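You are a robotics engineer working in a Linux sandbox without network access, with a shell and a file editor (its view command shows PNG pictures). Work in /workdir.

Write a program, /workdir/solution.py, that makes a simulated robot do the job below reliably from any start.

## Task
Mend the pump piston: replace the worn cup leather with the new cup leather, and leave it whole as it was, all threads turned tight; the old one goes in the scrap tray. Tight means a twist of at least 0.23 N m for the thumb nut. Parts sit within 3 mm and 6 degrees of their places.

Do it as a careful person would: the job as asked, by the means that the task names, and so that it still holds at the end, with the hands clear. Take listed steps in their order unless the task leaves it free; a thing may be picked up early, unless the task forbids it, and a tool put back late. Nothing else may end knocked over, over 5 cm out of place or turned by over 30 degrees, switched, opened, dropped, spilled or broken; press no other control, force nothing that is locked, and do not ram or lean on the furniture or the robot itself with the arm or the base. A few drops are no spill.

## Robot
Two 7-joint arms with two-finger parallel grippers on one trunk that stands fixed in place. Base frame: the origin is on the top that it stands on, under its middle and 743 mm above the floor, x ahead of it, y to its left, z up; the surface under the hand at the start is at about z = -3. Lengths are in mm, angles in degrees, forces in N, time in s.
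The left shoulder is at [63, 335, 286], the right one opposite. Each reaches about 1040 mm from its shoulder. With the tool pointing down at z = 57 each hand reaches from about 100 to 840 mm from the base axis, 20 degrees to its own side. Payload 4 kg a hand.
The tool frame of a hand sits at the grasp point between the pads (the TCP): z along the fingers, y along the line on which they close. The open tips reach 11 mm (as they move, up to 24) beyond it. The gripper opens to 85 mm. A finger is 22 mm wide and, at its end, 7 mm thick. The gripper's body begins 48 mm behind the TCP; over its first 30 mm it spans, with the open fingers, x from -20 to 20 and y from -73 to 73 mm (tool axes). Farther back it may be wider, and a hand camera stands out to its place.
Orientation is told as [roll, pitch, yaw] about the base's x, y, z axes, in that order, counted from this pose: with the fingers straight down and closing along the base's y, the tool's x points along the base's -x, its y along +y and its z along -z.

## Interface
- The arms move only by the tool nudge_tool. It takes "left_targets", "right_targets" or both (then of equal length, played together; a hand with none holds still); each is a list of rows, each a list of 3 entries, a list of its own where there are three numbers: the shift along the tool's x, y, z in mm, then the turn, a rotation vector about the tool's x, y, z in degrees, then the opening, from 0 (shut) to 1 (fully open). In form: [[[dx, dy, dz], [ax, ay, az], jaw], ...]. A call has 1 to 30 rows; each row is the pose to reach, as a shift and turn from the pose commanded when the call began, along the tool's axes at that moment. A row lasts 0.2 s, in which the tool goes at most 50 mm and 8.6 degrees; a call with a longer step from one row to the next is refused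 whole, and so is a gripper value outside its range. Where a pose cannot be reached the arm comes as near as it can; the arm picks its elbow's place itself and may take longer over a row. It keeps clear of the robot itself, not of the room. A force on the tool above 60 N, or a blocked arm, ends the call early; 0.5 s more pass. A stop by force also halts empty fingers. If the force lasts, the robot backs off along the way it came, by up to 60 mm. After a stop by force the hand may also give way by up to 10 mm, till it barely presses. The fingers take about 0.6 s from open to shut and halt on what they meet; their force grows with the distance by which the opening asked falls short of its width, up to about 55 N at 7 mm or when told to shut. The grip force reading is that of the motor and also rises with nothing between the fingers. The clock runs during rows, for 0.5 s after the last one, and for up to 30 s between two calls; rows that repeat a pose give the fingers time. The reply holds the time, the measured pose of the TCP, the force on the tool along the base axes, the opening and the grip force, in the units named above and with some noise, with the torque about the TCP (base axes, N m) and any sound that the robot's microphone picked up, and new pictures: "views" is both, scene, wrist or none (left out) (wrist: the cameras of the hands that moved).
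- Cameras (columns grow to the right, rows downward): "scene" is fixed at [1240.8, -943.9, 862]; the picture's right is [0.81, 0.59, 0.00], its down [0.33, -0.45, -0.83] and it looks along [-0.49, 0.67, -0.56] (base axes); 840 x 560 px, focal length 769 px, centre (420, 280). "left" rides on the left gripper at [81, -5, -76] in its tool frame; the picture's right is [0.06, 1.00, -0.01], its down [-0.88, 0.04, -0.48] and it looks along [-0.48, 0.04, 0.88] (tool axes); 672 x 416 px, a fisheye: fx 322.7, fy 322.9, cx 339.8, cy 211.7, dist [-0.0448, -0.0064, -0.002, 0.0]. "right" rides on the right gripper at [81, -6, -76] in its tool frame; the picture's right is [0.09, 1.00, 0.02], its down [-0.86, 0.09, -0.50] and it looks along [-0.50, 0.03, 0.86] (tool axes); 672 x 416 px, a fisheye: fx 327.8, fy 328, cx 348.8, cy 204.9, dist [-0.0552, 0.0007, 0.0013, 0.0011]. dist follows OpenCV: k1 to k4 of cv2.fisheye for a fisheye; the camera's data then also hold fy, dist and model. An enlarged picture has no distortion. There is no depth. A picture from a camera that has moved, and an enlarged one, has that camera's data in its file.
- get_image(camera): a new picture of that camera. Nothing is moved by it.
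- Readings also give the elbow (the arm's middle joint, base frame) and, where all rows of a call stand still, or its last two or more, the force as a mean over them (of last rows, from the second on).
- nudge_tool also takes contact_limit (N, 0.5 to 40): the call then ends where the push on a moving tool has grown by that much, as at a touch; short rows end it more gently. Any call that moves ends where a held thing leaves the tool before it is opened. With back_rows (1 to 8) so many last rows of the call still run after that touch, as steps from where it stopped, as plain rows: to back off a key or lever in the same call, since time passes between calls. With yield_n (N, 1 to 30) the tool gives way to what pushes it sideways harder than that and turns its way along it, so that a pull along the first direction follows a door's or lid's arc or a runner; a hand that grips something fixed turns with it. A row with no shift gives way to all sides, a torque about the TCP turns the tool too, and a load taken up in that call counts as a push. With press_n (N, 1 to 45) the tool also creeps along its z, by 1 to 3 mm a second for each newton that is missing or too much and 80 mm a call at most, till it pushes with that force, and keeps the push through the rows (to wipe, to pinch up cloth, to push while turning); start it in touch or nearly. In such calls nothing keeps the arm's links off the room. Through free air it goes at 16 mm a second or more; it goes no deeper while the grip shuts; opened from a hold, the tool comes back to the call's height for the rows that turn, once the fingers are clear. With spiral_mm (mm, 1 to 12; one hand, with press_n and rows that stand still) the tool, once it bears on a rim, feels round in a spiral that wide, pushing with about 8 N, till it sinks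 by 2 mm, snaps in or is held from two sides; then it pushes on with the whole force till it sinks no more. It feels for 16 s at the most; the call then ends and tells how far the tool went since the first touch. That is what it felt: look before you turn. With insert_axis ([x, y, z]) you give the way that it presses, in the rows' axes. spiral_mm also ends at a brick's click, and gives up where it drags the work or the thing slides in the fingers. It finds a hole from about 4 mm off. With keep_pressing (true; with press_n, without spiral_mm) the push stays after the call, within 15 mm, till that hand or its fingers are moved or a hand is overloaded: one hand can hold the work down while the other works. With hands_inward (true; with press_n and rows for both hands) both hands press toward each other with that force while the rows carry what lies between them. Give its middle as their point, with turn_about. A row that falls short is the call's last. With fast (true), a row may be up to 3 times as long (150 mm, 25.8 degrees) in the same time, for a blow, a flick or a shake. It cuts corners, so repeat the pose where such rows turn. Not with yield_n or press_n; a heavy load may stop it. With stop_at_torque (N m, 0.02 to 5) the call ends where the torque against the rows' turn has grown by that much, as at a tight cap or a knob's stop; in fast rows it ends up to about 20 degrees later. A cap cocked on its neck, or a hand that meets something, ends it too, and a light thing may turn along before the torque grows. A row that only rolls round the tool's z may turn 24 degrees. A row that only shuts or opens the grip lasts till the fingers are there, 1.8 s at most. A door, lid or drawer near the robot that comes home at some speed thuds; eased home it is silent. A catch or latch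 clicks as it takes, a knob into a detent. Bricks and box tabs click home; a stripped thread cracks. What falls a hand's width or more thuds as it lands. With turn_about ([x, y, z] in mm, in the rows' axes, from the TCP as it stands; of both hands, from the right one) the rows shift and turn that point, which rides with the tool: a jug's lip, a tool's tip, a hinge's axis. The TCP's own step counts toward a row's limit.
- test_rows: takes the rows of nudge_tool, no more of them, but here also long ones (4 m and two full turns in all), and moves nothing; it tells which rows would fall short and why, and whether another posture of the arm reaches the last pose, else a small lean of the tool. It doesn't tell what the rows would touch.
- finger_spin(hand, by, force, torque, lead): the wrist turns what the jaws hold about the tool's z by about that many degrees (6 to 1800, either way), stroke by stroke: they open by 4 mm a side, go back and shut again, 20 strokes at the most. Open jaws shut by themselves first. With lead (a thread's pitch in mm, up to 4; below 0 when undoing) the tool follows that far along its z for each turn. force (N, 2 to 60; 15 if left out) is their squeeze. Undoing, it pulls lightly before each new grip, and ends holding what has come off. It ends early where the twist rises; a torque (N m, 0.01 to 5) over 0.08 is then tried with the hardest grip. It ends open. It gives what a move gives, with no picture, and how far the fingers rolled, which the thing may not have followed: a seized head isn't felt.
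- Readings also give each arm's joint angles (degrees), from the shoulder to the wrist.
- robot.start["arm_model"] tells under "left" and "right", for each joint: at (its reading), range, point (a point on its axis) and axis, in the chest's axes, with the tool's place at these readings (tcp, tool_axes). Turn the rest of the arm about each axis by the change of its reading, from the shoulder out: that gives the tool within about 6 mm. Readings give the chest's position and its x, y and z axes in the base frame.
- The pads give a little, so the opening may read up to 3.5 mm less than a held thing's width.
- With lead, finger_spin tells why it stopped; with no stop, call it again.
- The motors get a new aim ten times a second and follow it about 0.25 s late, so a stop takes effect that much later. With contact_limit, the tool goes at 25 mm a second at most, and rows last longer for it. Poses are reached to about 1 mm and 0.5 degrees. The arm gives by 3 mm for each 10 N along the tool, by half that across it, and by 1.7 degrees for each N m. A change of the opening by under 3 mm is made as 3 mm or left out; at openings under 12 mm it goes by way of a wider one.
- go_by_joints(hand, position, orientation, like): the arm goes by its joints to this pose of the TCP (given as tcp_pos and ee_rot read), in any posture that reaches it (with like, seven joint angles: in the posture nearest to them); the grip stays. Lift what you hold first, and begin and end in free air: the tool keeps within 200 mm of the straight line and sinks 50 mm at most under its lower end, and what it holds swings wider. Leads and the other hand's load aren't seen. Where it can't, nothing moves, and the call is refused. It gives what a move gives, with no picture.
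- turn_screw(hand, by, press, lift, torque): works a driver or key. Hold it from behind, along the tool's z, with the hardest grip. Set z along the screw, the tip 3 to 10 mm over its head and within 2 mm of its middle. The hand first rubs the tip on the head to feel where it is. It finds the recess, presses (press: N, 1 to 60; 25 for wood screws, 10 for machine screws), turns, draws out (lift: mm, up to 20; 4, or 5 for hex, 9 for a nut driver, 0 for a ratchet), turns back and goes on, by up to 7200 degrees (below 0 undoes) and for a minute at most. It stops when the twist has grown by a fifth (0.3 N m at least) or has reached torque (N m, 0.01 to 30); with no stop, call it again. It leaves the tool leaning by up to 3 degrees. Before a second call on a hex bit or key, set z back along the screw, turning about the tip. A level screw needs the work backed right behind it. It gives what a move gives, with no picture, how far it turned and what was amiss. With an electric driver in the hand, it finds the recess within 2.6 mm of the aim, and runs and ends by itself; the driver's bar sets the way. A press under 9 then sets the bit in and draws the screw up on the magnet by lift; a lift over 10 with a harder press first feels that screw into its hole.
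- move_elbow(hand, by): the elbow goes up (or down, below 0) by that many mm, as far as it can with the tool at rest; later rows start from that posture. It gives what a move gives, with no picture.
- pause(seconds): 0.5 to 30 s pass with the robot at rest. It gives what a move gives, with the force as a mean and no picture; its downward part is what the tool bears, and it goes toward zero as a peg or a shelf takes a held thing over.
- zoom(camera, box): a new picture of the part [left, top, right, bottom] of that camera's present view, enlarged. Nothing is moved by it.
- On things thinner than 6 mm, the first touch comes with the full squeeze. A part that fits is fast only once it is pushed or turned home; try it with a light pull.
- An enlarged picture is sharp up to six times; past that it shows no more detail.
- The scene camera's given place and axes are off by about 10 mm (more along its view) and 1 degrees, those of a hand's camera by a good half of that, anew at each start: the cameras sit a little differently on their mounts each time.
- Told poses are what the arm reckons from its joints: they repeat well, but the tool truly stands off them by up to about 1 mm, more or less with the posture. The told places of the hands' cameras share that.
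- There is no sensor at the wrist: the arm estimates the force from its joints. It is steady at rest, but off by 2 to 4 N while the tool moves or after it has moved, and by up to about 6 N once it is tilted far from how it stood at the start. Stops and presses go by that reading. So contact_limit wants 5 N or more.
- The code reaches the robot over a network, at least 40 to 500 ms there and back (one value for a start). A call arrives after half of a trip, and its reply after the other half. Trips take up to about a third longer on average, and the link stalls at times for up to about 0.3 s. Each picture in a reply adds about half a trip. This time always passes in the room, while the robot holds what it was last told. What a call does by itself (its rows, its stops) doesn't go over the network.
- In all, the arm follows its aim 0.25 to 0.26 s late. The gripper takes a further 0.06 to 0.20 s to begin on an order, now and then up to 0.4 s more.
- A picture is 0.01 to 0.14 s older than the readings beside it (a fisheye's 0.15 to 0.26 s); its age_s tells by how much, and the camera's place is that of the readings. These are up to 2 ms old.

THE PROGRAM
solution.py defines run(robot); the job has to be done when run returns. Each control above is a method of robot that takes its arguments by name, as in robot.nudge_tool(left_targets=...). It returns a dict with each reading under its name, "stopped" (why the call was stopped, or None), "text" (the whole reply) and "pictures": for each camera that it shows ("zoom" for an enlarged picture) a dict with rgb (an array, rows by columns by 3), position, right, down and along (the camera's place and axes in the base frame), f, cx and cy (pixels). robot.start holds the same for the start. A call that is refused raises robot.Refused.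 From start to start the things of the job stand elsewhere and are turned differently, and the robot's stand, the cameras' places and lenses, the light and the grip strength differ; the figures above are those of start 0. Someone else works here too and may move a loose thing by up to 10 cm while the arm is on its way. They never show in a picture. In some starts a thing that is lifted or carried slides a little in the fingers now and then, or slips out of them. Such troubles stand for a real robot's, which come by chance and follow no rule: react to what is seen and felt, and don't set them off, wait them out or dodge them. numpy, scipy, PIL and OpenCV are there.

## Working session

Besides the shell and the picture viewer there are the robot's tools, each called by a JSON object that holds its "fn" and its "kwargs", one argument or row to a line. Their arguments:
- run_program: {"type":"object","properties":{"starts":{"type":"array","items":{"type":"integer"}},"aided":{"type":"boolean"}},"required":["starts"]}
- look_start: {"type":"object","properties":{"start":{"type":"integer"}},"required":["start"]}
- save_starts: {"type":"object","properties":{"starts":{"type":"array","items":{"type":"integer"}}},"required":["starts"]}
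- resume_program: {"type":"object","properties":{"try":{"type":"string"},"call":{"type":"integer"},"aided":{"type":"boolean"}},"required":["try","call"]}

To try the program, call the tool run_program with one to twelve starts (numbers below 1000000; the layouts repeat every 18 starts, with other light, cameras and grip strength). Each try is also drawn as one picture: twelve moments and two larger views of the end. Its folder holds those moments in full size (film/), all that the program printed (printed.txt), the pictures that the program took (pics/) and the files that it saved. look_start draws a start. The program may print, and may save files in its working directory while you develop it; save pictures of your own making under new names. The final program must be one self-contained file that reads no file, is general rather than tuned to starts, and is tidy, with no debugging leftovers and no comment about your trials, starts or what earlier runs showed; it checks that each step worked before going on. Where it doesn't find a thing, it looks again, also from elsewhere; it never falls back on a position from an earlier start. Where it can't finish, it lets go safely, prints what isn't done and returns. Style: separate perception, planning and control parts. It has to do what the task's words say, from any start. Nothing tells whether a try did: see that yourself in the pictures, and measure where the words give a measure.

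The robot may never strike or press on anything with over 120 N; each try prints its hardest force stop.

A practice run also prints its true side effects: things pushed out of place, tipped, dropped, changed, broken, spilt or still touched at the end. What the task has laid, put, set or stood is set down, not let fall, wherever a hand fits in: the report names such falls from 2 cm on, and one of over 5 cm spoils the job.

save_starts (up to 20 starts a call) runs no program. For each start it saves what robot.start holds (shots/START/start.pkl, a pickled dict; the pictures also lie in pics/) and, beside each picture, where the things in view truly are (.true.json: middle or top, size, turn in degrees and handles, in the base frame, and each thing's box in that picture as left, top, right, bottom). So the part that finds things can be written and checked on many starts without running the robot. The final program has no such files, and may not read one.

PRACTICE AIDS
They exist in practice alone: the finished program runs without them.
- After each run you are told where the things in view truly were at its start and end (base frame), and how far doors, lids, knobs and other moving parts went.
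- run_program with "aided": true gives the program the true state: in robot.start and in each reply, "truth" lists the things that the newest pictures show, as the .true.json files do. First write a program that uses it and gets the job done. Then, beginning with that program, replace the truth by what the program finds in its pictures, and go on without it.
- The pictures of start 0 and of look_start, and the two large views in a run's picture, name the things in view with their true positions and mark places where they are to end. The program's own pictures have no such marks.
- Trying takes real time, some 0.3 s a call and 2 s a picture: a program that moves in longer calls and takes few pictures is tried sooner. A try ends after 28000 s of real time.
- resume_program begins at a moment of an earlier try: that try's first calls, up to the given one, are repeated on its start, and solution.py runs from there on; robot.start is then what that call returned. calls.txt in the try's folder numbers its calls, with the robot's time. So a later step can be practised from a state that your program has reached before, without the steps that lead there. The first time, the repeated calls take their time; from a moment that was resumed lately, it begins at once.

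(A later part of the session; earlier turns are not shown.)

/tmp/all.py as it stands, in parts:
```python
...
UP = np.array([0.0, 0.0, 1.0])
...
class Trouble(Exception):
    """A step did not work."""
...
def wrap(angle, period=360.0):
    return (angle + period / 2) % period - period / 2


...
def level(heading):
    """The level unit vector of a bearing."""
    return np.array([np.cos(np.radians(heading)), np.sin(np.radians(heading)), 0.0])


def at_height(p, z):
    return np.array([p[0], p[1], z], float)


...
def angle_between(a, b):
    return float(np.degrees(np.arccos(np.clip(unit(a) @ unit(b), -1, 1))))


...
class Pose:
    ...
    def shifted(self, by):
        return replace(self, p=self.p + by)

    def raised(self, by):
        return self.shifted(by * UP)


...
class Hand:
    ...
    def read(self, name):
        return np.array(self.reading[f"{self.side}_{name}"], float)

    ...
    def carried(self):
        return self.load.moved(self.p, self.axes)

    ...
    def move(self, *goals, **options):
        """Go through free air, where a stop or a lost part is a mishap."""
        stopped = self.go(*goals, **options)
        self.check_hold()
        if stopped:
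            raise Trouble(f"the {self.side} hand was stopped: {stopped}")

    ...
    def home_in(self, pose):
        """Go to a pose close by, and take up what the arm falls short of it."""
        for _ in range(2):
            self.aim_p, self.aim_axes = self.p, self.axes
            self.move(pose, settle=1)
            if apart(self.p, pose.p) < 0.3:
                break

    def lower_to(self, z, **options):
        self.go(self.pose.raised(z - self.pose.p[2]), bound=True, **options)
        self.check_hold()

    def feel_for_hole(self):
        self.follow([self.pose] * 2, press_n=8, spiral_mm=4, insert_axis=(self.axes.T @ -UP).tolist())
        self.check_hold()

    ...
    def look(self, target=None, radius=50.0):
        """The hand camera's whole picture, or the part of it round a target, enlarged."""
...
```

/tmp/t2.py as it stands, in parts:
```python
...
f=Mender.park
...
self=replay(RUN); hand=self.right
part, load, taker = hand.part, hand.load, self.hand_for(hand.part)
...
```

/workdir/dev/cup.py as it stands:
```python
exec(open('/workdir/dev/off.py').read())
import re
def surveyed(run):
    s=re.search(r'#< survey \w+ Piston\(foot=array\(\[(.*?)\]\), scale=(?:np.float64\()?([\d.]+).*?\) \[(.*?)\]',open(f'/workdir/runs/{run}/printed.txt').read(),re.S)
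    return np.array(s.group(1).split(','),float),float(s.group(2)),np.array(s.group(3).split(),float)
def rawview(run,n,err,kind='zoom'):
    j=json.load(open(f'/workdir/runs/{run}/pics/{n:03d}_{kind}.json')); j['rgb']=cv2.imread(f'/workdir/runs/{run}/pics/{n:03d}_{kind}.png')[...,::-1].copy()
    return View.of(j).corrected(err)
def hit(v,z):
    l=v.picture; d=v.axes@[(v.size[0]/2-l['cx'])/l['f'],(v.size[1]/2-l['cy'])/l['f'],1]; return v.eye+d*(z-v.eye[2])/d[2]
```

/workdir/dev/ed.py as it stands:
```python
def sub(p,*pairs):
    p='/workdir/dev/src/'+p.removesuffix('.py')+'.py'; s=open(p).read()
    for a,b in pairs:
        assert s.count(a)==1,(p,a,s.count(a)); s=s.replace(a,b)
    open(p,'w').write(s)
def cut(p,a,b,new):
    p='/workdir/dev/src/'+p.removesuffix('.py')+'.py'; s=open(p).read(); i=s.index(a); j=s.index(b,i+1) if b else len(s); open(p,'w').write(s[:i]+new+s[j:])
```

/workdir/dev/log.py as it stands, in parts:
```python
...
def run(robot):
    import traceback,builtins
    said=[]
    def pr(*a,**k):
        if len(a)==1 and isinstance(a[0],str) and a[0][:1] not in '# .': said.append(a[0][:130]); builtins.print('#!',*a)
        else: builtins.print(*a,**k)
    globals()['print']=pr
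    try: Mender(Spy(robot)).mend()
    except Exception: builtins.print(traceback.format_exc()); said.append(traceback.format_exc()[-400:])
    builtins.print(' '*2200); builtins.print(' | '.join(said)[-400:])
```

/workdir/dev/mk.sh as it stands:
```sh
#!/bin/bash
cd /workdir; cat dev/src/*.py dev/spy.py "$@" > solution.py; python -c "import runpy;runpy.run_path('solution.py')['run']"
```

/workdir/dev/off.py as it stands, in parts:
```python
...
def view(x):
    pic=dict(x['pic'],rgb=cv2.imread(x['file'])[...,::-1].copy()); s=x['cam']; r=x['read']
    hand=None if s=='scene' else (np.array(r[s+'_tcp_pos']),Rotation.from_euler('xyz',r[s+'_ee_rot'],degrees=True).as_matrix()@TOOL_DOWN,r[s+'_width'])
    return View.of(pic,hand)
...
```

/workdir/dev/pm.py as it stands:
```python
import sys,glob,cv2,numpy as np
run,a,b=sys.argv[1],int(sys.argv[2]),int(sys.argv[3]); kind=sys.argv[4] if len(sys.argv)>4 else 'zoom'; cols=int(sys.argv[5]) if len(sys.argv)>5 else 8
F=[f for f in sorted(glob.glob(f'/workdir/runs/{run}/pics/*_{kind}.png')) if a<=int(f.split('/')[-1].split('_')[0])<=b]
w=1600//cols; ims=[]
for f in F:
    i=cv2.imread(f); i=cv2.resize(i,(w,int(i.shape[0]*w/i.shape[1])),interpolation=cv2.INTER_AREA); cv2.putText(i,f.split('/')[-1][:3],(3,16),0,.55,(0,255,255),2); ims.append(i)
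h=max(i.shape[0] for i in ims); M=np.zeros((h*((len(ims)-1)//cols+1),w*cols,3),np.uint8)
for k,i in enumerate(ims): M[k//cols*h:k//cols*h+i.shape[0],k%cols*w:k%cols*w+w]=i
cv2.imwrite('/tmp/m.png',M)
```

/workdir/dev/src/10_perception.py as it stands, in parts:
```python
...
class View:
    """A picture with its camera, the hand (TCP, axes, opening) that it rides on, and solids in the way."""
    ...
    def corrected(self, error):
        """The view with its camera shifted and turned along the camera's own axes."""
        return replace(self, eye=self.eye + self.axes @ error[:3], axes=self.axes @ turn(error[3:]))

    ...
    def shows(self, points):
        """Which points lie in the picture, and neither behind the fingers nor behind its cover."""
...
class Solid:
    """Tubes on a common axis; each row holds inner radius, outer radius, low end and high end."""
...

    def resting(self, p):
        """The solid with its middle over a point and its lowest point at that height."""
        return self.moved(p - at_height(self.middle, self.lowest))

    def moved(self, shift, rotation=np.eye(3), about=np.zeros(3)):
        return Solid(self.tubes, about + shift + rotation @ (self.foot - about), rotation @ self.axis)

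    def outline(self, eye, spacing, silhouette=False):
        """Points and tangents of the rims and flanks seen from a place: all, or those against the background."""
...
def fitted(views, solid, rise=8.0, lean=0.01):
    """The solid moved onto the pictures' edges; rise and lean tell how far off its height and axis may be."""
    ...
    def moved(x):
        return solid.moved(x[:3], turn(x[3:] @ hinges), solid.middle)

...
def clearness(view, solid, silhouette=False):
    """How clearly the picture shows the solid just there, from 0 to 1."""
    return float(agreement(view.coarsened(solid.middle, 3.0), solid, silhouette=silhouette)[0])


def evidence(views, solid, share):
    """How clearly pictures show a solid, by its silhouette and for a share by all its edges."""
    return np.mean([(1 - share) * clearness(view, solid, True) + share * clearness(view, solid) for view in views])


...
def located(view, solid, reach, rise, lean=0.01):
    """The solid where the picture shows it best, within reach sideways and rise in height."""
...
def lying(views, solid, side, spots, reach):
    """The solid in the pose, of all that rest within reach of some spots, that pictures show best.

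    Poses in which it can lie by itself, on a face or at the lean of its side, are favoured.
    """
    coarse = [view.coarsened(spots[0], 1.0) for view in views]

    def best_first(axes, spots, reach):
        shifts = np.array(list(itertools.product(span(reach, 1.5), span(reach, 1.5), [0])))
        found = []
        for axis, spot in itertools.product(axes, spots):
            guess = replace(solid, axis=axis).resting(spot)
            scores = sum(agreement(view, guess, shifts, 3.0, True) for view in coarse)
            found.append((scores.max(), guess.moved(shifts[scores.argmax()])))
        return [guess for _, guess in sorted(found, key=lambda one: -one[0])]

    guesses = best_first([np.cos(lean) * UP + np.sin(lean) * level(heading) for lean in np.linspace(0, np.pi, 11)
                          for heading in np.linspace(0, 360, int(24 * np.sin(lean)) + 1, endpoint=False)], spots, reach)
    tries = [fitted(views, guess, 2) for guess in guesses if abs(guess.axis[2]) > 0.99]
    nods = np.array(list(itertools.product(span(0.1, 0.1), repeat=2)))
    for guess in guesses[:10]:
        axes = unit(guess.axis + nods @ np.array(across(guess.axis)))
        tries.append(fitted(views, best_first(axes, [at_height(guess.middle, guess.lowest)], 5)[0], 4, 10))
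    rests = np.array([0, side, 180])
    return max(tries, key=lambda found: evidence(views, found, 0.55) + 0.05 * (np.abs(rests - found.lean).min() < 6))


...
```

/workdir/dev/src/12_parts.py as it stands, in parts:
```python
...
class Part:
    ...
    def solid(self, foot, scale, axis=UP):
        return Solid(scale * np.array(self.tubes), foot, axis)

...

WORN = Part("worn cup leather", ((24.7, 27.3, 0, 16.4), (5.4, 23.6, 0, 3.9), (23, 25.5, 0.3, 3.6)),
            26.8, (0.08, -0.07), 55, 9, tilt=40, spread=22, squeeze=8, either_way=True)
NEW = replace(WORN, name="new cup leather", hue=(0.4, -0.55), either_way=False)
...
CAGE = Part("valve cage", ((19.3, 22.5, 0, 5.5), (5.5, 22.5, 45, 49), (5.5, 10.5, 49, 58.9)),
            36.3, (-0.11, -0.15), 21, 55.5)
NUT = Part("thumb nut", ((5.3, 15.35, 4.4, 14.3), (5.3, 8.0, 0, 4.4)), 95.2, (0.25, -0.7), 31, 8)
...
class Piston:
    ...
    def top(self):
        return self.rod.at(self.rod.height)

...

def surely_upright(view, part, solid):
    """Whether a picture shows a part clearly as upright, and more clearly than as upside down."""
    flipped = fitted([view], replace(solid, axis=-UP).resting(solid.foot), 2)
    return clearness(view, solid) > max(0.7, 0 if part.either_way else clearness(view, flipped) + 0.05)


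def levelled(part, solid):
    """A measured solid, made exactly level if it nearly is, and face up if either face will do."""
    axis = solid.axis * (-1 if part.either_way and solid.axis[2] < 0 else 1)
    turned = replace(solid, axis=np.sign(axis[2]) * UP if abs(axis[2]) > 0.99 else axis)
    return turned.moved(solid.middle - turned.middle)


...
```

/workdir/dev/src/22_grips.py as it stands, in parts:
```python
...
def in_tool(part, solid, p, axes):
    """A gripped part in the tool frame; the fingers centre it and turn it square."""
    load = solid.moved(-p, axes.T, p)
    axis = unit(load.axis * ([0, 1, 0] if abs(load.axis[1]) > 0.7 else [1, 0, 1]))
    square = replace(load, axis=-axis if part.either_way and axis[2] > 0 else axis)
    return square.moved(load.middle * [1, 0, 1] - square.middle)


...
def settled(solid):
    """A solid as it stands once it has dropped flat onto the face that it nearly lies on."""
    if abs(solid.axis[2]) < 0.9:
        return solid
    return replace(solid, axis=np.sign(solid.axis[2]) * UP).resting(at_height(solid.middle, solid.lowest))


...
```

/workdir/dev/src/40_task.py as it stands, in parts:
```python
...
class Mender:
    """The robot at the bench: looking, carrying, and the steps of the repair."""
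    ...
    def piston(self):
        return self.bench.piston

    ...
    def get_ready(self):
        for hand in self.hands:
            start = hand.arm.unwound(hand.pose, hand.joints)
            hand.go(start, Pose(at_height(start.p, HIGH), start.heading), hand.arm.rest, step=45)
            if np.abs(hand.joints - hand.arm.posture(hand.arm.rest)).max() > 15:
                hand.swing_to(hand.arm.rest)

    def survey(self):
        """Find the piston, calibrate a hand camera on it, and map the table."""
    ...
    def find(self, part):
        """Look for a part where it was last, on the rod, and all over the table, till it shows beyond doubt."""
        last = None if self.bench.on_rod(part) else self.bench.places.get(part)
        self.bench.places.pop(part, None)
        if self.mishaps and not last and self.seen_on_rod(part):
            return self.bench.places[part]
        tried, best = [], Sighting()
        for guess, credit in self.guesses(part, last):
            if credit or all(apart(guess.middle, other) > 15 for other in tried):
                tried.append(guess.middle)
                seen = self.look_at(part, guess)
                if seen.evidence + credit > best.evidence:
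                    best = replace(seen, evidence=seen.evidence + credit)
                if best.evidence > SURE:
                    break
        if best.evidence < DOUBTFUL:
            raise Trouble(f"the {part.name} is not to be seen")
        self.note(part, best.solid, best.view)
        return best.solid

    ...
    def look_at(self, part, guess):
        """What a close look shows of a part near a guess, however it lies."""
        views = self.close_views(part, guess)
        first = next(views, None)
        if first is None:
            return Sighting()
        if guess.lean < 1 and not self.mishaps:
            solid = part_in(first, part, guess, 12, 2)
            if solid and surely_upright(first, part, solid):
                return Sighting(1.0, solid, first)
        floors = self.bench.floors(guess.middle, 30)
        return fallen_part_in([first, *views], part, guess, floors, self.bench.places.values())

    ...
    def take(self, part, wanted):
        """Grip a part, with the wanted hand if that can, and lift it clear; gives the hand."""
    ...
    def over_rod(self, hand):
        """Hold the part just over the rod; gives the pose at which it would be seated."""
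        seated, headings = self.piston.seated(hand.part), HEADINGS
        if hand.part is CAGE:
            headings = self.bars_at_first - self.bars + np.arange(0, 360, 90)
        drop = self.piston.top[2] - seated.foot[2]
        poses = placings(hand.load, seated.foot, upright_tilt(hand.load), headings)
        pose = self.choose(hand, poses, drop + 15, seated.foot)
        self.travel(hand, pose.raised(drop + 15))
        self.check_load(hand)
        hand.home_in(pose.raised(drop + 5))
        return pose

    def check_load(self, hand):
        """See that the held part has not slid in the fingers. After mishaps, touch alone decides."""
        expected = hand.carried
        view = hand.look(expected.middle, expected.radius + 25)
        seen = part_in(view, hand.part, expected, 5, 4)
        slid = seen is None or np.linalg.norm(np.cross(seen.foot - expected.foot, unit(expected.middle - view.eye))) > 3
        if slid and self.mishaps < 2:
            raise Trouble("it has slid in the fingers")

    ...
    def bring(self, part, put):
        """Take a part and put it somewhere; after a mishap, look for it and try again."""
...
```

View /tmp/m.png

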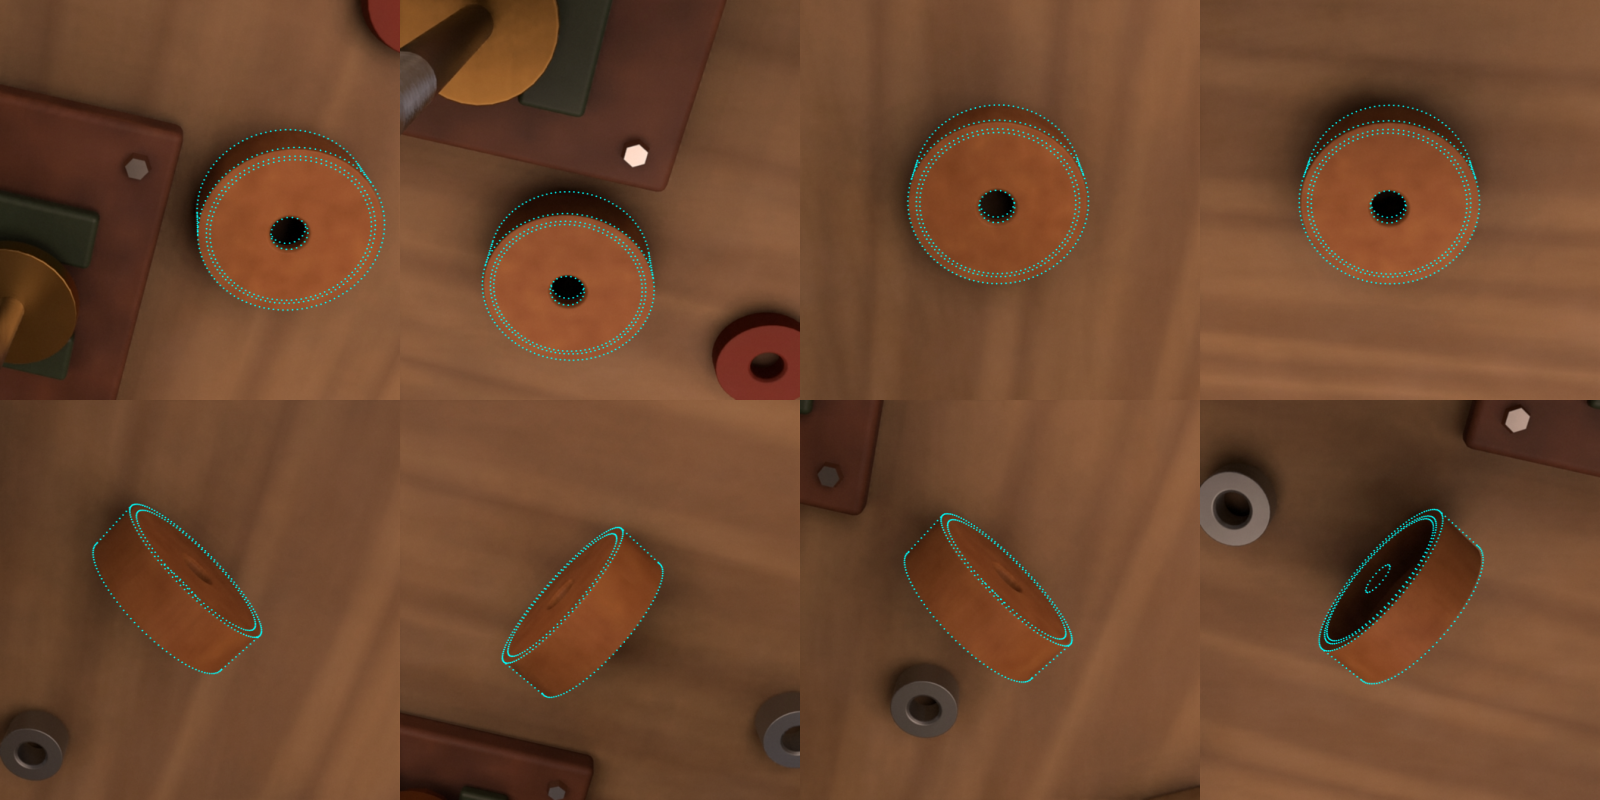

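```bash
cd /workdir && cat > /tmp/a.py <<'EOF'
exec(open('/workdir/dev/cup.py').read())
import os
foot,sc,err=surveyed('027_start106'); D=[]
def flip(s): t=replace(s,axis=-s.axis); return t.moved(s.middle-t.middle)
for a,b in (252,254),(274,277),(304,306),(335,338),(372,375),(445,448),(354,357),(391,394),(428,431),(463,466),(502,504),(536,539):
    V=[rawview('026_start106',n,err) for n in (a,b)]; p=at_height(hit(V[0],foot[2]+12),foot[2])
    s=lying(V,NEW.solid(p,sc),90,[p],36)
    closed_seen=(V[0].eye-s.middle)@s.axis<0
    if not closed_seen: s=flip(s)
    D.append((str(a),V,s))
for run in sorted(os.listdir('runs')):
    if run[:3] not in ('021','022','023','024','025'): continue
    try: m=load(run); foot,sc,err=surveyed(run)
    except Exception: continue
    seen=set()
    for k,x in enumerate(m):
        for part in NEW,WORN:
            if x['tag'] in [t+' '+part.name for t in ('look_at','check_load','seen_on_rod')] and part.name in x['T'] and x['kind']=='zoom':
                t=x['T'][part.name]; key=(x['tag'],t['tilt']>90)
                if 3<t['tilt']<177 or key in seen or (part is WORN and t['tilt']<90): continue
                v=view(x).corrected(err); c=part.solid(np.zeros(3),sc,UP*(1 if t['tilt']<90 else -1)); c=c.moved(np.array(t['centre'])-c.middle)
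                if not v.shows(c.outline(v.eye,3)[0]).mean()>.7: continue
                seen.add(key); D.append((run[1:3]+run[9:]+x['tag'][:5],[v],c))
pickle.dump([(n,[(v.picture,v.eye,v.axes,v.hand) for v in V],(s.tubes,s.foot,s.axis)) for n,V,s in D],open('/tmp/cup.pkl','wb')); print(len(D))
EOF
python /tmp/a.py; cat > /tmp/b.py <<'EOF'
exec(open('/workdir/dev/cup.py').read())
D=[(n,[View(*v) for v in V],Solid(*s)) for n,V,s in pickle.load(open('/tmp/cup.pkl','rb'))]
def flip(s): t=replace(s,axis=-s.axis); return t.moved(s.middle-t.middle)
for name,T in [('old',WORN.tubes),('new',((24.7,27.3,0.3,16.4),(5.4,26.3,0,3.6),(5.4,23.6,3.3,3.9)))]:
    G={}
    for n,V,s in D:
        s=replace(s,tubes=np.array(T)*s.radius/27.3); lean=10 if 20<s.lean<160 else .01
        a,b=[np.mean([clearness(v,f) for v in V]) for f in (fitted(V,s,2,lean),fitted(V,flip(s),2,lean))]
        G.setdefault(('side' if lean>1 else 'up' if s.lean<90 else 'inv')+n[-5:].strip('0123456789'),[]).append((a,a-b))
    for k,g in G.items(): g=np.array(g); print(name,k,len(g),'clear',g[:,0].min().round(2),g[:,0].mean().round(2),'margin',np.sort(g[:,1])[:6],g[:,1].mean().round(2))
EOF
python /tmp/b.py
```

```text
63
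old inv 6 clear 0.45 0.46 margin [0.04 0.05 0.06 0.06 0.06 0.07] 0.06
old side 6 clear 0.6 0.63 margin [-0.09 -0.08 -0.08 -0.07 -0.07 -0.  ] -0.07
old upcheck 16 clear 0.48 0.61 margin [0.01 0.01 0.01 0.02 0.02 0.03] 0.05
old upseen_ 17 clear 0.75 0.77 margin [0.04 0.04 0.05 0.05 0.06 0.06] 0.06
old uplook_ 18 clear 0.48 0.88 margin [-0.01  0.11  0.11  0.12  0.12  0.13] 0.13
new inv 6 clear 0.79 0.83 margin [0.45 0.46 0.5  0.5  0.5  0.51] 0.49
new side 6 clear 0.77 0.79 margin [0.06 0.06 0.06 0.06 0.06 0.07] 0.06
new upcheck 16 clear 0.52 0.64 margin [0.1  0.12 0.12 0.13 0.13 0.15] 0.17
new upseen_ 17 clear 0.69 0.72 margin [0.14 0.19 0.19 0.2  0.2  0.21] 0.22
new uplook_ 18 clear 0.45 0.88 margin [-0.16  0.3   0.31  0.31  0.31  0.32] 0.31
```

```bash
cd /workdir && cat > /tmp/e.py <<'EOF'
exec(open('dev/ed.py').read())
sub('10_perception',('''    def resting(self, p):''','''    def pointing(self, axis):
        """The solid turned about its middle onto another axis."""
        turned = replace(self, axis=axis)
        return turned.moved(self.middle - turned.middle)

    def resting(self, p):'''),
('guess = replace(solid, axis=axis).resting(spot)','guess = solid.pointing(axis).resting(spot)'),
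('''    return max(tries, key=lambda found: evidence(views, found, 0.55) + 0.05 * (np.abs(rests - found.lean).min() < 6))
''','''
    def merit(found, share):
        return evidence(views, found, share) + 0.05 * (np.abs(rests - found.lean).min() < 6)

    best = max(tries, key=lambda found: merit(found, 0.55))
    other_way = fitted(views, best.pointing(-best.axis), 4, 0.01 if abs(best.axis[2]) > 0.99 else 10)
    return max(best, other_way, key=lambda found: merit(found, 0.8))
'''))
sub('12_parts',('((24.7, 27.3, 0, 16.4), (5.4, 23.6, 0, 3.9), (23, 25.5, 0.3, 3.6))','((24.7, 27.3, 0, 16.4), (5.4, 26.3, -0.2, 3.6), (5.4, 23.6, 3.3, 3.9))'),
('''def surely_upright(view, part, solid):
    """Whether a picture shows a part clearly as upright, and more clearly than as upside down."""
    flipped = fitted([view], replace(solid, axis=-UP).resting(solid.foot), 2)
    return clearness(view, solid) > max(0.7, 0 if part.either_way else clearness(view, flipped) + 0.05)
''','''def lead_over_flipped(view, part, solid):
    """How much more clearly a picture shows a part just so than the other way up."""
    if part.either_way:
        return 1.0
    return clearness(view, solid) - clearness(view, fitted([view], solid.pointing(-solid.axis), 2))
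'''),('''    turned = replace(solid, axis=np.sign(axis[2]) * UP if abs(axis[2]) > 0.99 else axis)
    return turned.moved(solid.middle - turned.middle)
''','''    return solid.pointing(np.sign(axis[2]) * UP if abs(axis[2]) > 0.99 else axis)
'''))
sub('22_grips',('''    square = replace(load, axis=-axis if part.either_way and axis[2] > 0 else axis)
    return square.moved(load.middle * [1, 0, 1] - square.middle)
''','''    return load.pointing(-axis if part.either_way and axis[2] > 0 else axis).moved(load.middle * [0, -1, 0])
'''),('replace(solid, axis=np.sign(solid.axis[2]) * UP).resting','solid.pointing(np.sign(solid.axis[2]) * UP).resting'))
sub('40_task',('if solid and surely_upright(first, part, solid):','if solid and clearness(first, solid) > 0.7 and lead_over_flipped(first, part, solid) > 0.05:'),
('''        slid = seen is None''','''        if lead_over_flipped(view, hand.part, seen or expected) < -0.15:
            hand.load = hand.load.pointing(-hand.load.axis)
            raise Trouble("it is held upside down")
        slid = seen is None'''),
('"""See that the held part has not slid in the fingers. After mishaps, touch alone decides."""','"""See that the held part is upright and has not slid in the fingers; after mishaps, touch tells the latter."""'))
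EOF
python /tmp/e.py; cat > /tmp/b.py <<'EOF'
exec(open('/workdir/dev/cup.py').read())
D=[(n,[View(*v) for v in V],Solid(*s)) for n,V,s in pickle.load(open('/tmp/cup.pkl','rb'))]
for n,V,s in D[:12]:
    p=at_height(s.middle+[5,-4,0],-1.7); f=lying(V,NEW.solid(p,1.006),90,[p],24); print(n,'%.0f'%angle_between(f.axis,s.axis),'%.2f'%evidence(V,f,.3),end=' | ')
foot,sc,err=surveyed('027_start106'); v=rawview('026_start106',262,err)
s=NEW.solid(foot+UP*(109.5*sc+15),sc); s=located(v,s.pointing(-UP),5,4); print(clearness(v,s),lead_over_flipped(v,NEW,s.pointing(UP)),lead_over_flipped(v,NEW,located(v,s.pointing(UP),5,4)))
EOF
python /tmp/b.py; python dev/pm.py 026_start101 300 540 zoom 10
```

```text
252 0 0.87 | 274 2 0.84 | 304 0 0.88 | 335 2 0.86 | 372 0 0.88 | 445 0 0.88 | 354 0 0.86 | 391 0 0.87 | 428 0 0.87 | 463 1 0.87 | 502 1 0.87 | 536 1 0.87 | 0.548117987530471 -0.2848329636014032 -0.1860322659400152
```

View /tmp/m.png

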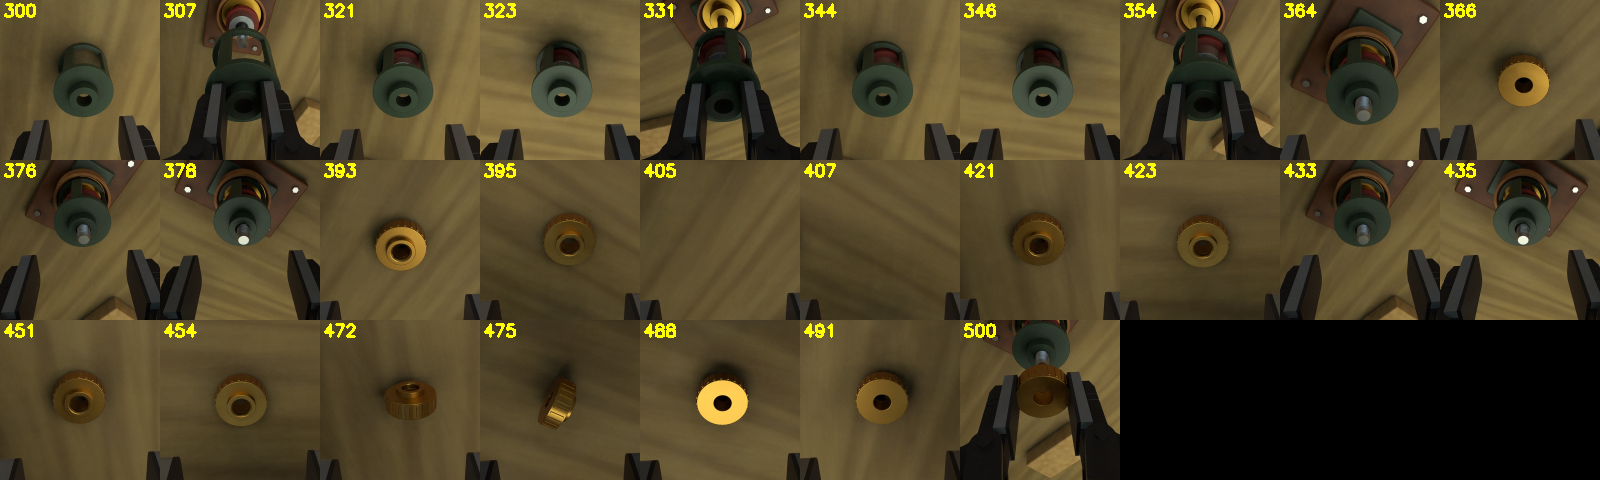

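```bash
cd /workdir && python dev/pm.py 026_start101 296 364 zoom 5; grep -n "" runs/026_start101/calls.txt | sed -n '262,300p' | cut -d: -f2 | tr '\n' ';'
```

```text
262 590.0 s nudge_tool;263 591.1 s nudge_tool;264 595.0 s nudge_tool;265 601.9 s nudge_tool;266 603.2 s nudge_tool;267 605.9 s nudge_tool;268 609.5 s nudge_tool;269 610.9 s nudge_tool;270 612.7 s nudge_tool;271 613.9 s nudge_tool;272 615.1 s nudge_tool;273 617.3 s nudge_tool;274 617.5 s zoom;275 621.7 s nudge_tool;276 621.8 s zoom;277 631.2 s nudge_tool;278 632.0 s nudge_tool;279 633.8 s nudge_tool;280 635.3 s nudge_tool;281 636.9 s nudge_tool;282 640.6 s nudge_tool;283 640.7 s zoom;284 642.1 s nudge_tool;285 646.4 s nudge_tool;286 653.8 s nudge_tool;287 655.1 s nudge_tool;288 657.7 s nudge_tool;289 661.3 s nudge_tool;290 662.7 s nudge_tool;291 664.5 s nudge_tool;292 665.8 s nudge_tool;293 667.0 s nudge_tool;294 670.6 s nudge_tool;295 670.7 s zoom;296 675.0 s nudge_tool;297 675.1 s zoom;298 686.7 s nudge_tool;299 688.7 s nudge_tool;300 689.6 s nudge_tool;
```

View /tmp/m.png

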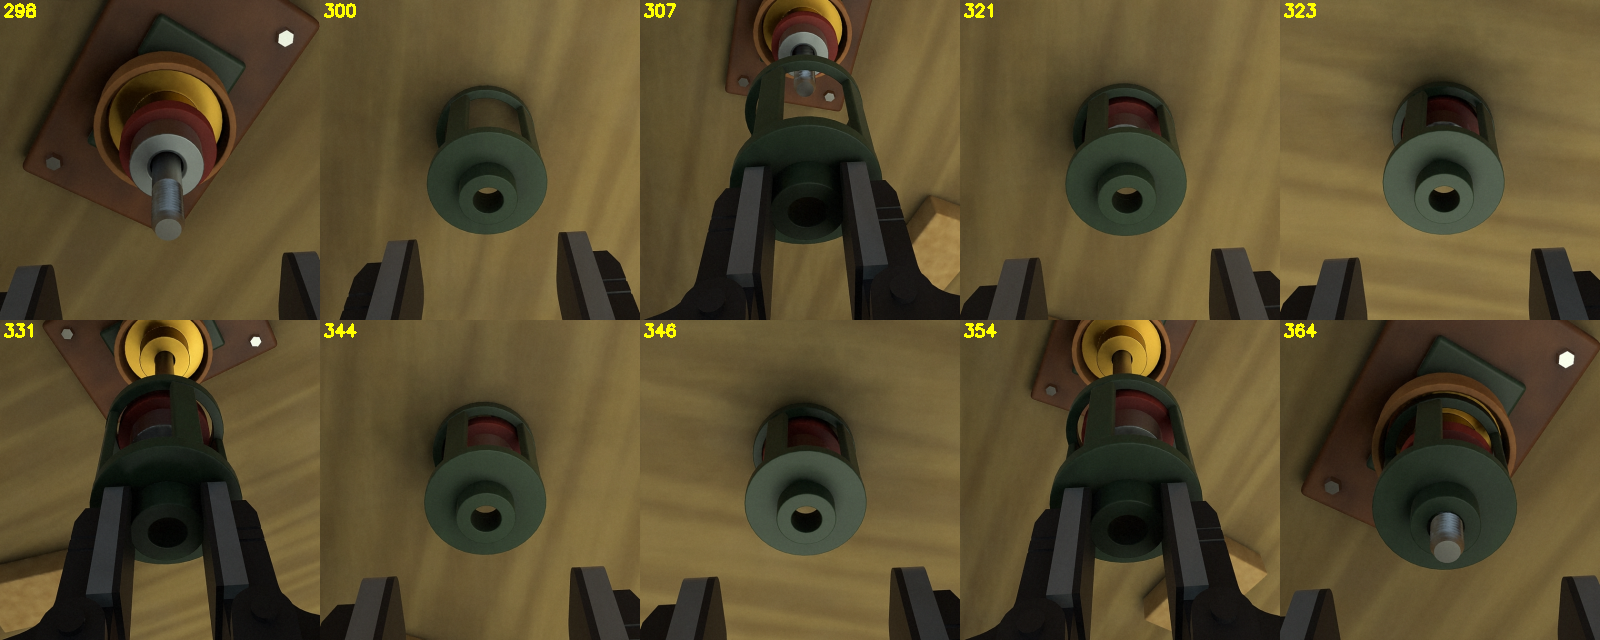

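```bash
cd /workdir && python - <<'EOF'
import glob,re,collections
C=collections.Counter();N=collections.Counter()
for f in sorted(glob.glob('runs/0[12]*/printed.txt')):
    s=open(f).read()
    for m in re.finditer(r'#< load ([a-z ]+?) seen-exp (.*?)\n((?:  .*\n)+)',s):
        N[m.group(1)]+=1
        if re.search('first touch|spiral|felt|sank',m.group(3)):
            C[m.group(1)]+=1
            if 'cage' in m.group(1) or C[m.group(1)]<3: print(f,m.group(1),m.group(2)[:70]); print('\n'.join(re.sub(r' j \[.*?\]| T \S+','',l)[8:260] for l in m.group(3).split('\n')[:5]))
print(C,N)
EOF
```

```text
runs/023_start5/printed.txt valve rubber [-0.8 -1.  -1.1] exp-true err [ 0.7  0.7 -1.7] yaw -126.0 tilt 0/0
 802.5 878 r [428.3, -70.8, 132.7] [0.1, -0.4, -139.8] F [1.4, 0.1, -0.7] w 32.3 18.3  
 803.9 880 r [428.4, -70.1, 132.7] [-0.2, 0.2, -140.4] F [0.8, 0.0, -0.9] w 32.3 18.5  
 805.9 883 r [428.4, -69.9, 124.2] [-0.1, 0.1, -140.3] F [-0.1, -0.7, -0.2] w 32.3 18.0 stopped in row 5 (right hand): the force on the tool changed by as much as was asked; the commanded pose now l 
 813.9 899 r [428.5, -71.0, 71.7] [-0.1, 0.2, -140.3] F [-1.11, -0.58, 3.87] w 33.2 23.9 stopped in row 2 (right hand): it sank and bears again, or is held from two sides; the commanded pose is now t ['the right tool went since the first touch: [-0.2, 
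 815.6 904 r [428.6, -71.0, 71.7] [-0.1, 0.2, -140.3] F [0.3, 0.5, 1.0] w 33.2 23.9 stopped in row 2 (right hand): the force on the tool changed by as much as was asked; the commanded pose now l 
runs/024_start13/printed.txt new cup leather [-0.9 -0.3 -2.1] exp-true err [0.2 0.6 0.1] yaw -129.0 tilt 0/0
 769.6 875 l [151.0, -169.5, 137.7] [0.2, 40.1, 10.3] F [-0.6, 0.6, 0.9] w 49.2 12.6  
 770.6 876 l [149.9, -169.8, 136.7] [-0.5, 40.2, 9.4] F [-0.6, -0.2, 0.2] w 49.2 12.0  
 772.0 878 l [150.3, -169.7, 129.9] [0.1, 40.0, 9.7] F [-0.7, 0.4, 0.0] w 49.2 11.9 stopped in row 4 (left hand): the force on the tool changed by as much as was asked; the commanded pose now li 
 780.6 890 l [150.5, -169.3, 50.9] [0.2, 40.0, 9.8] F [-0.53, 0.89, 1.59] w 49.2 13.0  ['the left tool went since the first touch: [0.4, 0.4, -79.0]']
 781.8 892 l [150.6, -169.2, 50.8] [0.4, 40.1, 9.9] F [-0.5, 1.6, 2.0] w 49.2 12.7 stopped in row 2 (left hand): the force on the tool changed by as much as was asked; the commanded pose now li 
runs/025_start18/printed.txt valve cage [ 0.1 -0.2  0.2] exp-true err [-0.6 -0.6 -0.6] yaw -96.0 tilt 0/0
 709.6 835 r [590.2, -119.4, 185.1] [-0.2, 0.0, -149.9] F [-1.9, 1.8, -1.1] w 20.7 39.4  
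 710.6 837 r [589.2, -117.7, 185.6] [0.3, 0.0, -150.4] F [-2.9, 1.6, -1.4] w 20.7 39.1  
 714.5 842 r [589.0, -118.0, 132.2] [0.3, 0.0, -150.4] F [-2.1, 0.3, -1.5] w 20.7 38.9 stopped in row 16 (right hand): the force on the tool changed by as much as was asked; the commanded pose now  
 721.4 867 r [588.1, -118.4, 107.1] [0.7, 0.5, -151.1] F [-1.9, 0.63, 4.81] w 20.7 39.1 stopped in row 2 (right hand): it sank and bears again, or is held from two sides; the commanded pose is now t ['the right tool went since the first touch: [-1.3, 0
 722.4 871 r [589.0, -118.1, 106.9] [0.3, 0.4, -151.2] F [-2.6, 2.0, 7.3] w 20.7 38.7  
runs/025_start20/printed.txt valve rubber [ 0.1 -0.7 -0.7] exp-true err [-0.6 -0.1  0.1] yaw -94.0 tilt 0/0
 552.5 624 r [556.1, -72.1, 141.2] [-0.3, 0.1, -149.9] F [2.1, 0.7, -0.7] w 34.6 24.5  
 553.7 626 r [556.5, -73.1, 141.7] [0.2, 0.3, -150.4] F [0.7, -0.1, -1.7] w 34.6 24.6  
 555.4 628 r [557.0, -72.8, 133.5] [0.2, 0.2, -150.4] F [1.3, -0.6, 0.4] w 34.6 24.4 stopped in row 5 (right hand): the force on the tool changed by as much as was asked; the commanded pose now l 
 561.7 640 r [556.3, -72.7, 77.1] [0.2, 0.5, -150.4] F [0.97, 0.69, 2.59] w 36.3 39.7 stopped in row 2 (right hand): it sank and bears again, or is held from two sides; the commanded pose is now t ['the right tool went since the first touch: [-0.3, 0.1
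 563.2 645 r [556.7, -72.5, 77.0] [0.2, 0.5, -150.4] F [-1.3, 0.4, 0.9] w 36.3 39.3 stopped in row 2 (right hand): the force on the tool changed by as much as was asked; the commanded pose now l 
Counter({'valve rubber': 4, 'new cup leather': 1, 'valve cage': 1}) Counter({'new cup leather': 20, 'valve rubber': 20, 'brass follower': 19, 'valve weight': 19, 'valve cage': 18, 'thumb nut': 16})
```

```bash
cd /workdir && cat > dev/cagetest.py <<'EOF'


def _mend(self):
    self.get_ready(); self.survey(); self.bring(NUT,self.park)
    hand=self.take(CAGE,self.main); g=np.random.default_rng(int(self.piston.foot[0]*10))
    pose=self.over_rod(hand); top=hand.pose; T=self.robot.T; z0=T['valve rubber']['centre'][2]
    for k in range(14):
        d=(0,1,1.5,2,1.5,2,2.5)[k%7]; off=d*level(g.uniform(0,360))
        P=replace(top,heading=top.heading+g.uniform(-25,25)).shifted(off)
        hand.move(P); hand.home_in(P)
        hand.lower_to(pose.p[2]-6,step=4,contact_limit=10); a=hand.p-pose.p; ft=hand.carried.foot-self.piston.foot; b=None
        if a[2]>8:
            hand.feel_for_hole(); b=hand.p-pose.p
            hand.lower_to(pose.p[2]-6,step=4,contact_limit=10)
        c=hand.p[2]-pose.p[2]
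        hand.move(hand.pose.raised(top.p[2]+10-hand.p[2]),step=8); hand.look(hand.carried.foot,60)
        dz=T['valve rubber']['centre'][2]-z0
        print('#T',k,d,'first',a,'foot',ft[:2],'spiral',b,'end %.0f'%c,'rubber %.0f'%dz,'yaw',wrap(T['valve cage']['yaw']-T['valve rubber']['yaw'],90))
        if dz>5: break
Mender.mend=_mend
EOF
dev/mk.sh dev/log.py dev/cagetest.py && sed -i "s/builtins.print(' '\*2200); /builtins.print('\\\\n'*1500); /" dev/log.py && tail -2 dev/log.py
```

```text
    except Exception: builtins.print(traceback.format_exc()); said.append(traceback.format_exc()[-400:])
    builtins.print('\n'*1500); builtins.print(' | '.join(said)[-400:])
```

{"fn": "run_program", "kwargs": {
  "starts": [101,18,104,110],
  "aided": true
}}

```text
start 101: the program ran to its end; ended at 740 s after 320 calls; force stops 0; side effects: piston cage is still touched; picture: runs/028_start101/film.png
truly, at the start (base frame, mm): new cup leather middle [430.0, -105.0, -1.0], turned 87.0 degrees; brass follower middle [464.0, -9.0, 32.0], turned 6.0 degrees; valve rubber middle [464.0, -9.0, 47.0], turned 6.0 degrees; valve weight middle [464.0, -9.0, 57.0], turned 6.0 degrees; valve cage middle [464.0, -9.0, 55.0], turned 6.0 degrees; thumb nut middle [464.0, -9.0, 92.0], turned 68.0 degrees; worn cup leather middle [464.0, -9.0, 25.0], turned 6.0 degrees; scrap tray top [736.0, 32.0, -5.0], turned 13.0 degrees; pump piston leaflet middle [424.0, 297.0, 117.0], turned 19.0 degrees; firebrick middle [301.0, -171.0, 2.0], turned -7.0 degrees
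truly, at the end (base frame, mm): new cup leather middle [430.0, -105.0, -1.0], turned 87.0 degrees; brass follower middle [464.0, -9.0, 32.0], turned 6.0 degrees; valve rubber middle [464.0, -9.0, 47.0], turned 6.0 degrees; valve weight middle [464.0, -9.0, 57.0], turned 6.0 degrees; valve cage middle [464.0, -9.0, 141.0], turned 6.0 degrees; thumb nut middle [304.0, 85.0, -2.0], turned 14.0 degrees; worn cup leather middle [464.0, -9.0, 25.0], turned 6.0 degrees; scrap tray top [736.0, 32.0, -5.0], turned 13.0 degrees; firebrick middle [301.0, -171.0, 2.0], turned -7.0 degrees; pump piston leaflet middle [424.0, 297.0, 117.0], turned 19.0 degrees; scrap tray middle [736.0, 32.0, 3.0], turned 13.0 degrees; tallow crock middle [750.0, 436.0, 21.0], turned -8.0 degrees
20.0 86.9 j [35, 34, -5, 83, 2, 63, -23]  
#T 13 2.5 first [ 0.4  1.3 25.1] foot [0.3 0.8] spiral [ 0.7  0.2 -0.1] end -0 rubber 0 yaw 0.0
                                                                                                                                                                                                                                                                                                                                                                                                                                                                                                                                                                                                                                                                                                                                                                                                                                                                                                                                                                                                                                                                                                                                                                                                                                                                                                                                                                                                                                                                                                                                        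                                                                                                                                                                                                                                                                                                                                                                                                                                                                                                                                                                                                                                                                                                                                                
thumb nut: the thumb nut slipped out of the fingers | thumb nut: the fingers closed to 0 mm instead of 30 | thumb nut: the thumb nut slipped out of the fingers

start 18: the program ran to its end; ended at 435 s after 210 calls; force stops 0; side effects: piston cage is still touched; picture: runs/028_start18/film.png
truly, at the start (base frame, mm): new cup leather middle [551.0, 51.0, 5.0], turned -109.0 degrees; brass follower middle [589.0, -119.0, 39.0], turned -5.0 degrees; valve rubber middle [589.0, -119.0, 54.0], turned -5.0 degrees; valve weight middle [589.0, -119.0, 64.0], turned -5.0 degrees; valve cage middle [589.0, -119.0, 62.0], turned -5.0 degrees; thumb nut middle [589.0, -119.0, 99.0], turned -5.0 degrees; worn cup leather middle [589.0, -119.0, 32.0], turned -5.0 degrees; scrap tray top [878.0, -144.0, 0.0], turned 3.0 degrees; pump piston leaflet middle [517.0, 223.0, 139.0], turned -7.0 degrees; firebrick middle [342.0, -280.0, 8.0], turned -23.0 degrees
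truly, at the end (base frame, mm): new cup leather middle [551.0, 51.0, 5.0], turned -109.0 degrees; brass follower middle [589.0, -119.0, 39.0], turned -5.0 degrees; valve rubber middle [590.0, -118.0, 120.0], turned -5.0 degrees; valve weight middle [590.0, -118.0, 130.0], turned -5.0 degrees; valve cage middle [589.0, -118.0, 150.0], turned -29.0 degrees; thumb nut middle [569.0, -231.0, 4.0], turned -62.0 degrees; worn cup leather middle [589.0, -119.0, 32.0], turned -5.0 degrees; scrap tray top [878.0, -144.0, 0.0], turned 3.0 degrees; pump piston leaflet middle [517.0, 223.0, 139.0], turned -7.0 degrees; scrap tray middle [878.0, -144.0, 8.0], turned 3.0 degrees; firebrick middle [342.0, -280.0, 8.0], turned -23.0 degrees
ol changed by as much as was asked; the commanded pose now l 
  nudge_ 434.4 496 r [590.8, -118.3, 195.2] [-0.1, -0.8, 176.2] F [-2.1, 2.1, -1.1] T -0.01 w 20.7 39.1 j [11, 43, -21, 67, 14, 74, -35]  
#T 12 2 first [ 2.   1.2 26.4] foot [1.6 1.5] spiral [ 0.9  0.2 21.5] end 21 rubber 66 yaw -24.0

start 104: the program ran to its end; ended at 376 s after 182 calls; force stops 0; side effects: piston cage is still touched; picture: runs/028_start104/film.png
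truly, at the start (base frame, mm): new cup leather middle [551.0, 72.0, 5.0], turned -21.0 degrees; brass follower middle [492.0, -93.0, 42.0], turned 2.0 degrees; valve rubber middle [492.0, -93.0, 59.0], turned 2.0 degrees; valve cage middle [492.0, -93.0, 68.0], turned 2.0 degrees; thumb nut middle [492.0, -93.0, 111.0], turned -12.0 degrees; worn cup leather middle [492.0, -93.0, 34.0], turned 2.0 degrees; scrap tray top [657.0, -166.0, 0.0], turned 167.0 degrees; pump piston leaflet middle [488.0, 246.0, 132.0], turned 8.0 degrees; firebrick middle [327.0, -313.0, 7.0], turned -43.0 degrees
truly, at the end (base frame, mm): new cup leather middle [551.0, 72.0, 5.0], turned -21.0 degrees; brass follower middle [492.0, -93.0, 42.0], turned 3.0 degrees; valve rubber middle [491.0, -93.0, 59.0], turned 2.0 degrees; valve weight middle [491.0, -92.0, 70.0], turned 3.0 degrees; valve cage middle [492.0, -96.0, 163.0], turned -3.0 degrees; thumb nut middle [492.0, -208.0, 4.0], turned 48.0 degrees; worn cup leather middle [492.0, -93.0, 34.0], turned 3.0 degrees; scrap tray top [657.0, -166.0, 0.0], turned 167.0 degrees; scrap tray middle [657.0, -166.0, 9.0], turned 167.0 degrees; pump piston leaflet middle [488.0, 246.0, 132.0], turned 8.0 degrees; firebrick middle [327.0, -313.0, 7.0], turned -43.0 degrees
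orce on the tool changed by as much as was asked; the commanded pose now  
  nudge_ 375.6 433 r [491.8, -96.4, 211.3] [0.1, 0.1, -155.9] F [1.4, -0.5, -1.6] T 0.04 w 23.2 87.7 j [14, 32, -24, 85, 13, 66, -16]  
#T 13 2.5 first [-0.2 -0.5 -0.4] foot [ 0.2 -0.4] spiral None end -0 rubber 0 yaw -5.0

start 110: the program ran to its end; ended at 441 s after 183 calls; force stops 0; side effects: piston cage is still touched; picture: runs/028_start110/film.png
truly, at the start (base frame, mm): new cup leather middle [596.0, 9.0, 3.0], turned 48.0 degrees; brass follower middle [557.0, -72.0, 40.0], turned 6.0 degrees; valve rubber middle [557.0, -72.0, 56.0], turned 6.0 degrees; valve weight middle [557.0, -72.0, 67.0], turned 6.0 degrees; valve cage middle [557.0, -72.0, 64.0], turned 6.0 degrees; thumb nut middle [557.0, -72.0, 106.0], turned 31.0 degrees; worn cup leather middle [557.0, -72.0, 32.0], turned 6.0 degrees; scrap tray top [842.0, -25.0, -1.0], turned -3.0 degrees; firebrick middle [406.0, -310.0, 6.0], turned 43.0 degrees; pump piston leaflet middle [473.0, 214.0, 125.0], turned 2.0 degrees
truly, at the end (base frame, mm): new cup leather middle [596.0, 9.0, 3.0], turned 48.0 degrees; brass follower middle [557.0, -72.0, 40.0], turned 6.0 degrees; valve rubber middle [557.0, -72.0, 56.0], turned 6.0 degrees; valve weight middle [557.0, -72.0, 67.0], turned 6.0 degrees; valve cage middle [559.0, -73.0, 157.0], turned -15.0 degrees; thumb nut middle [577.0, -184.0, 2.0], turned 96.0 degrees; worn cup leather middle [557.0, -72.0, 32.0], turned 6.0 degrees; scrap tray top [842.0, -25.0, -1.0], turned -3.0 degrees; pump piston leaflet middle [473.0, 214.0, 125.0], turned 2.0 degrees; firebrick middle [406.0, -310.0, 6.0], turned 43.0 degrees; scrap tray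 middle [842.0, -25.0, 7.0], turned -3.0 degrees; tallow crock middle [774.0, 399.0, 26.0], turned -2.0 degrees
rce on the tool changed by as much as was asked; the commanded pose now  
  nudge_ 440.3 479 r [558.9, -72.8, 204.8] [0.2, 0.0, -171.6] F [0.9, 1.1, -2.6] T -0.06 w 21.8 58.4 j [15, 41, -25, 69, 17, 73, -30]  
#T 13 2.5 first [ 0.9 -0.5 -0.1] foot [ 0.8 -0.8] spiral None end -0 rubber 0 yaw -21.0
```

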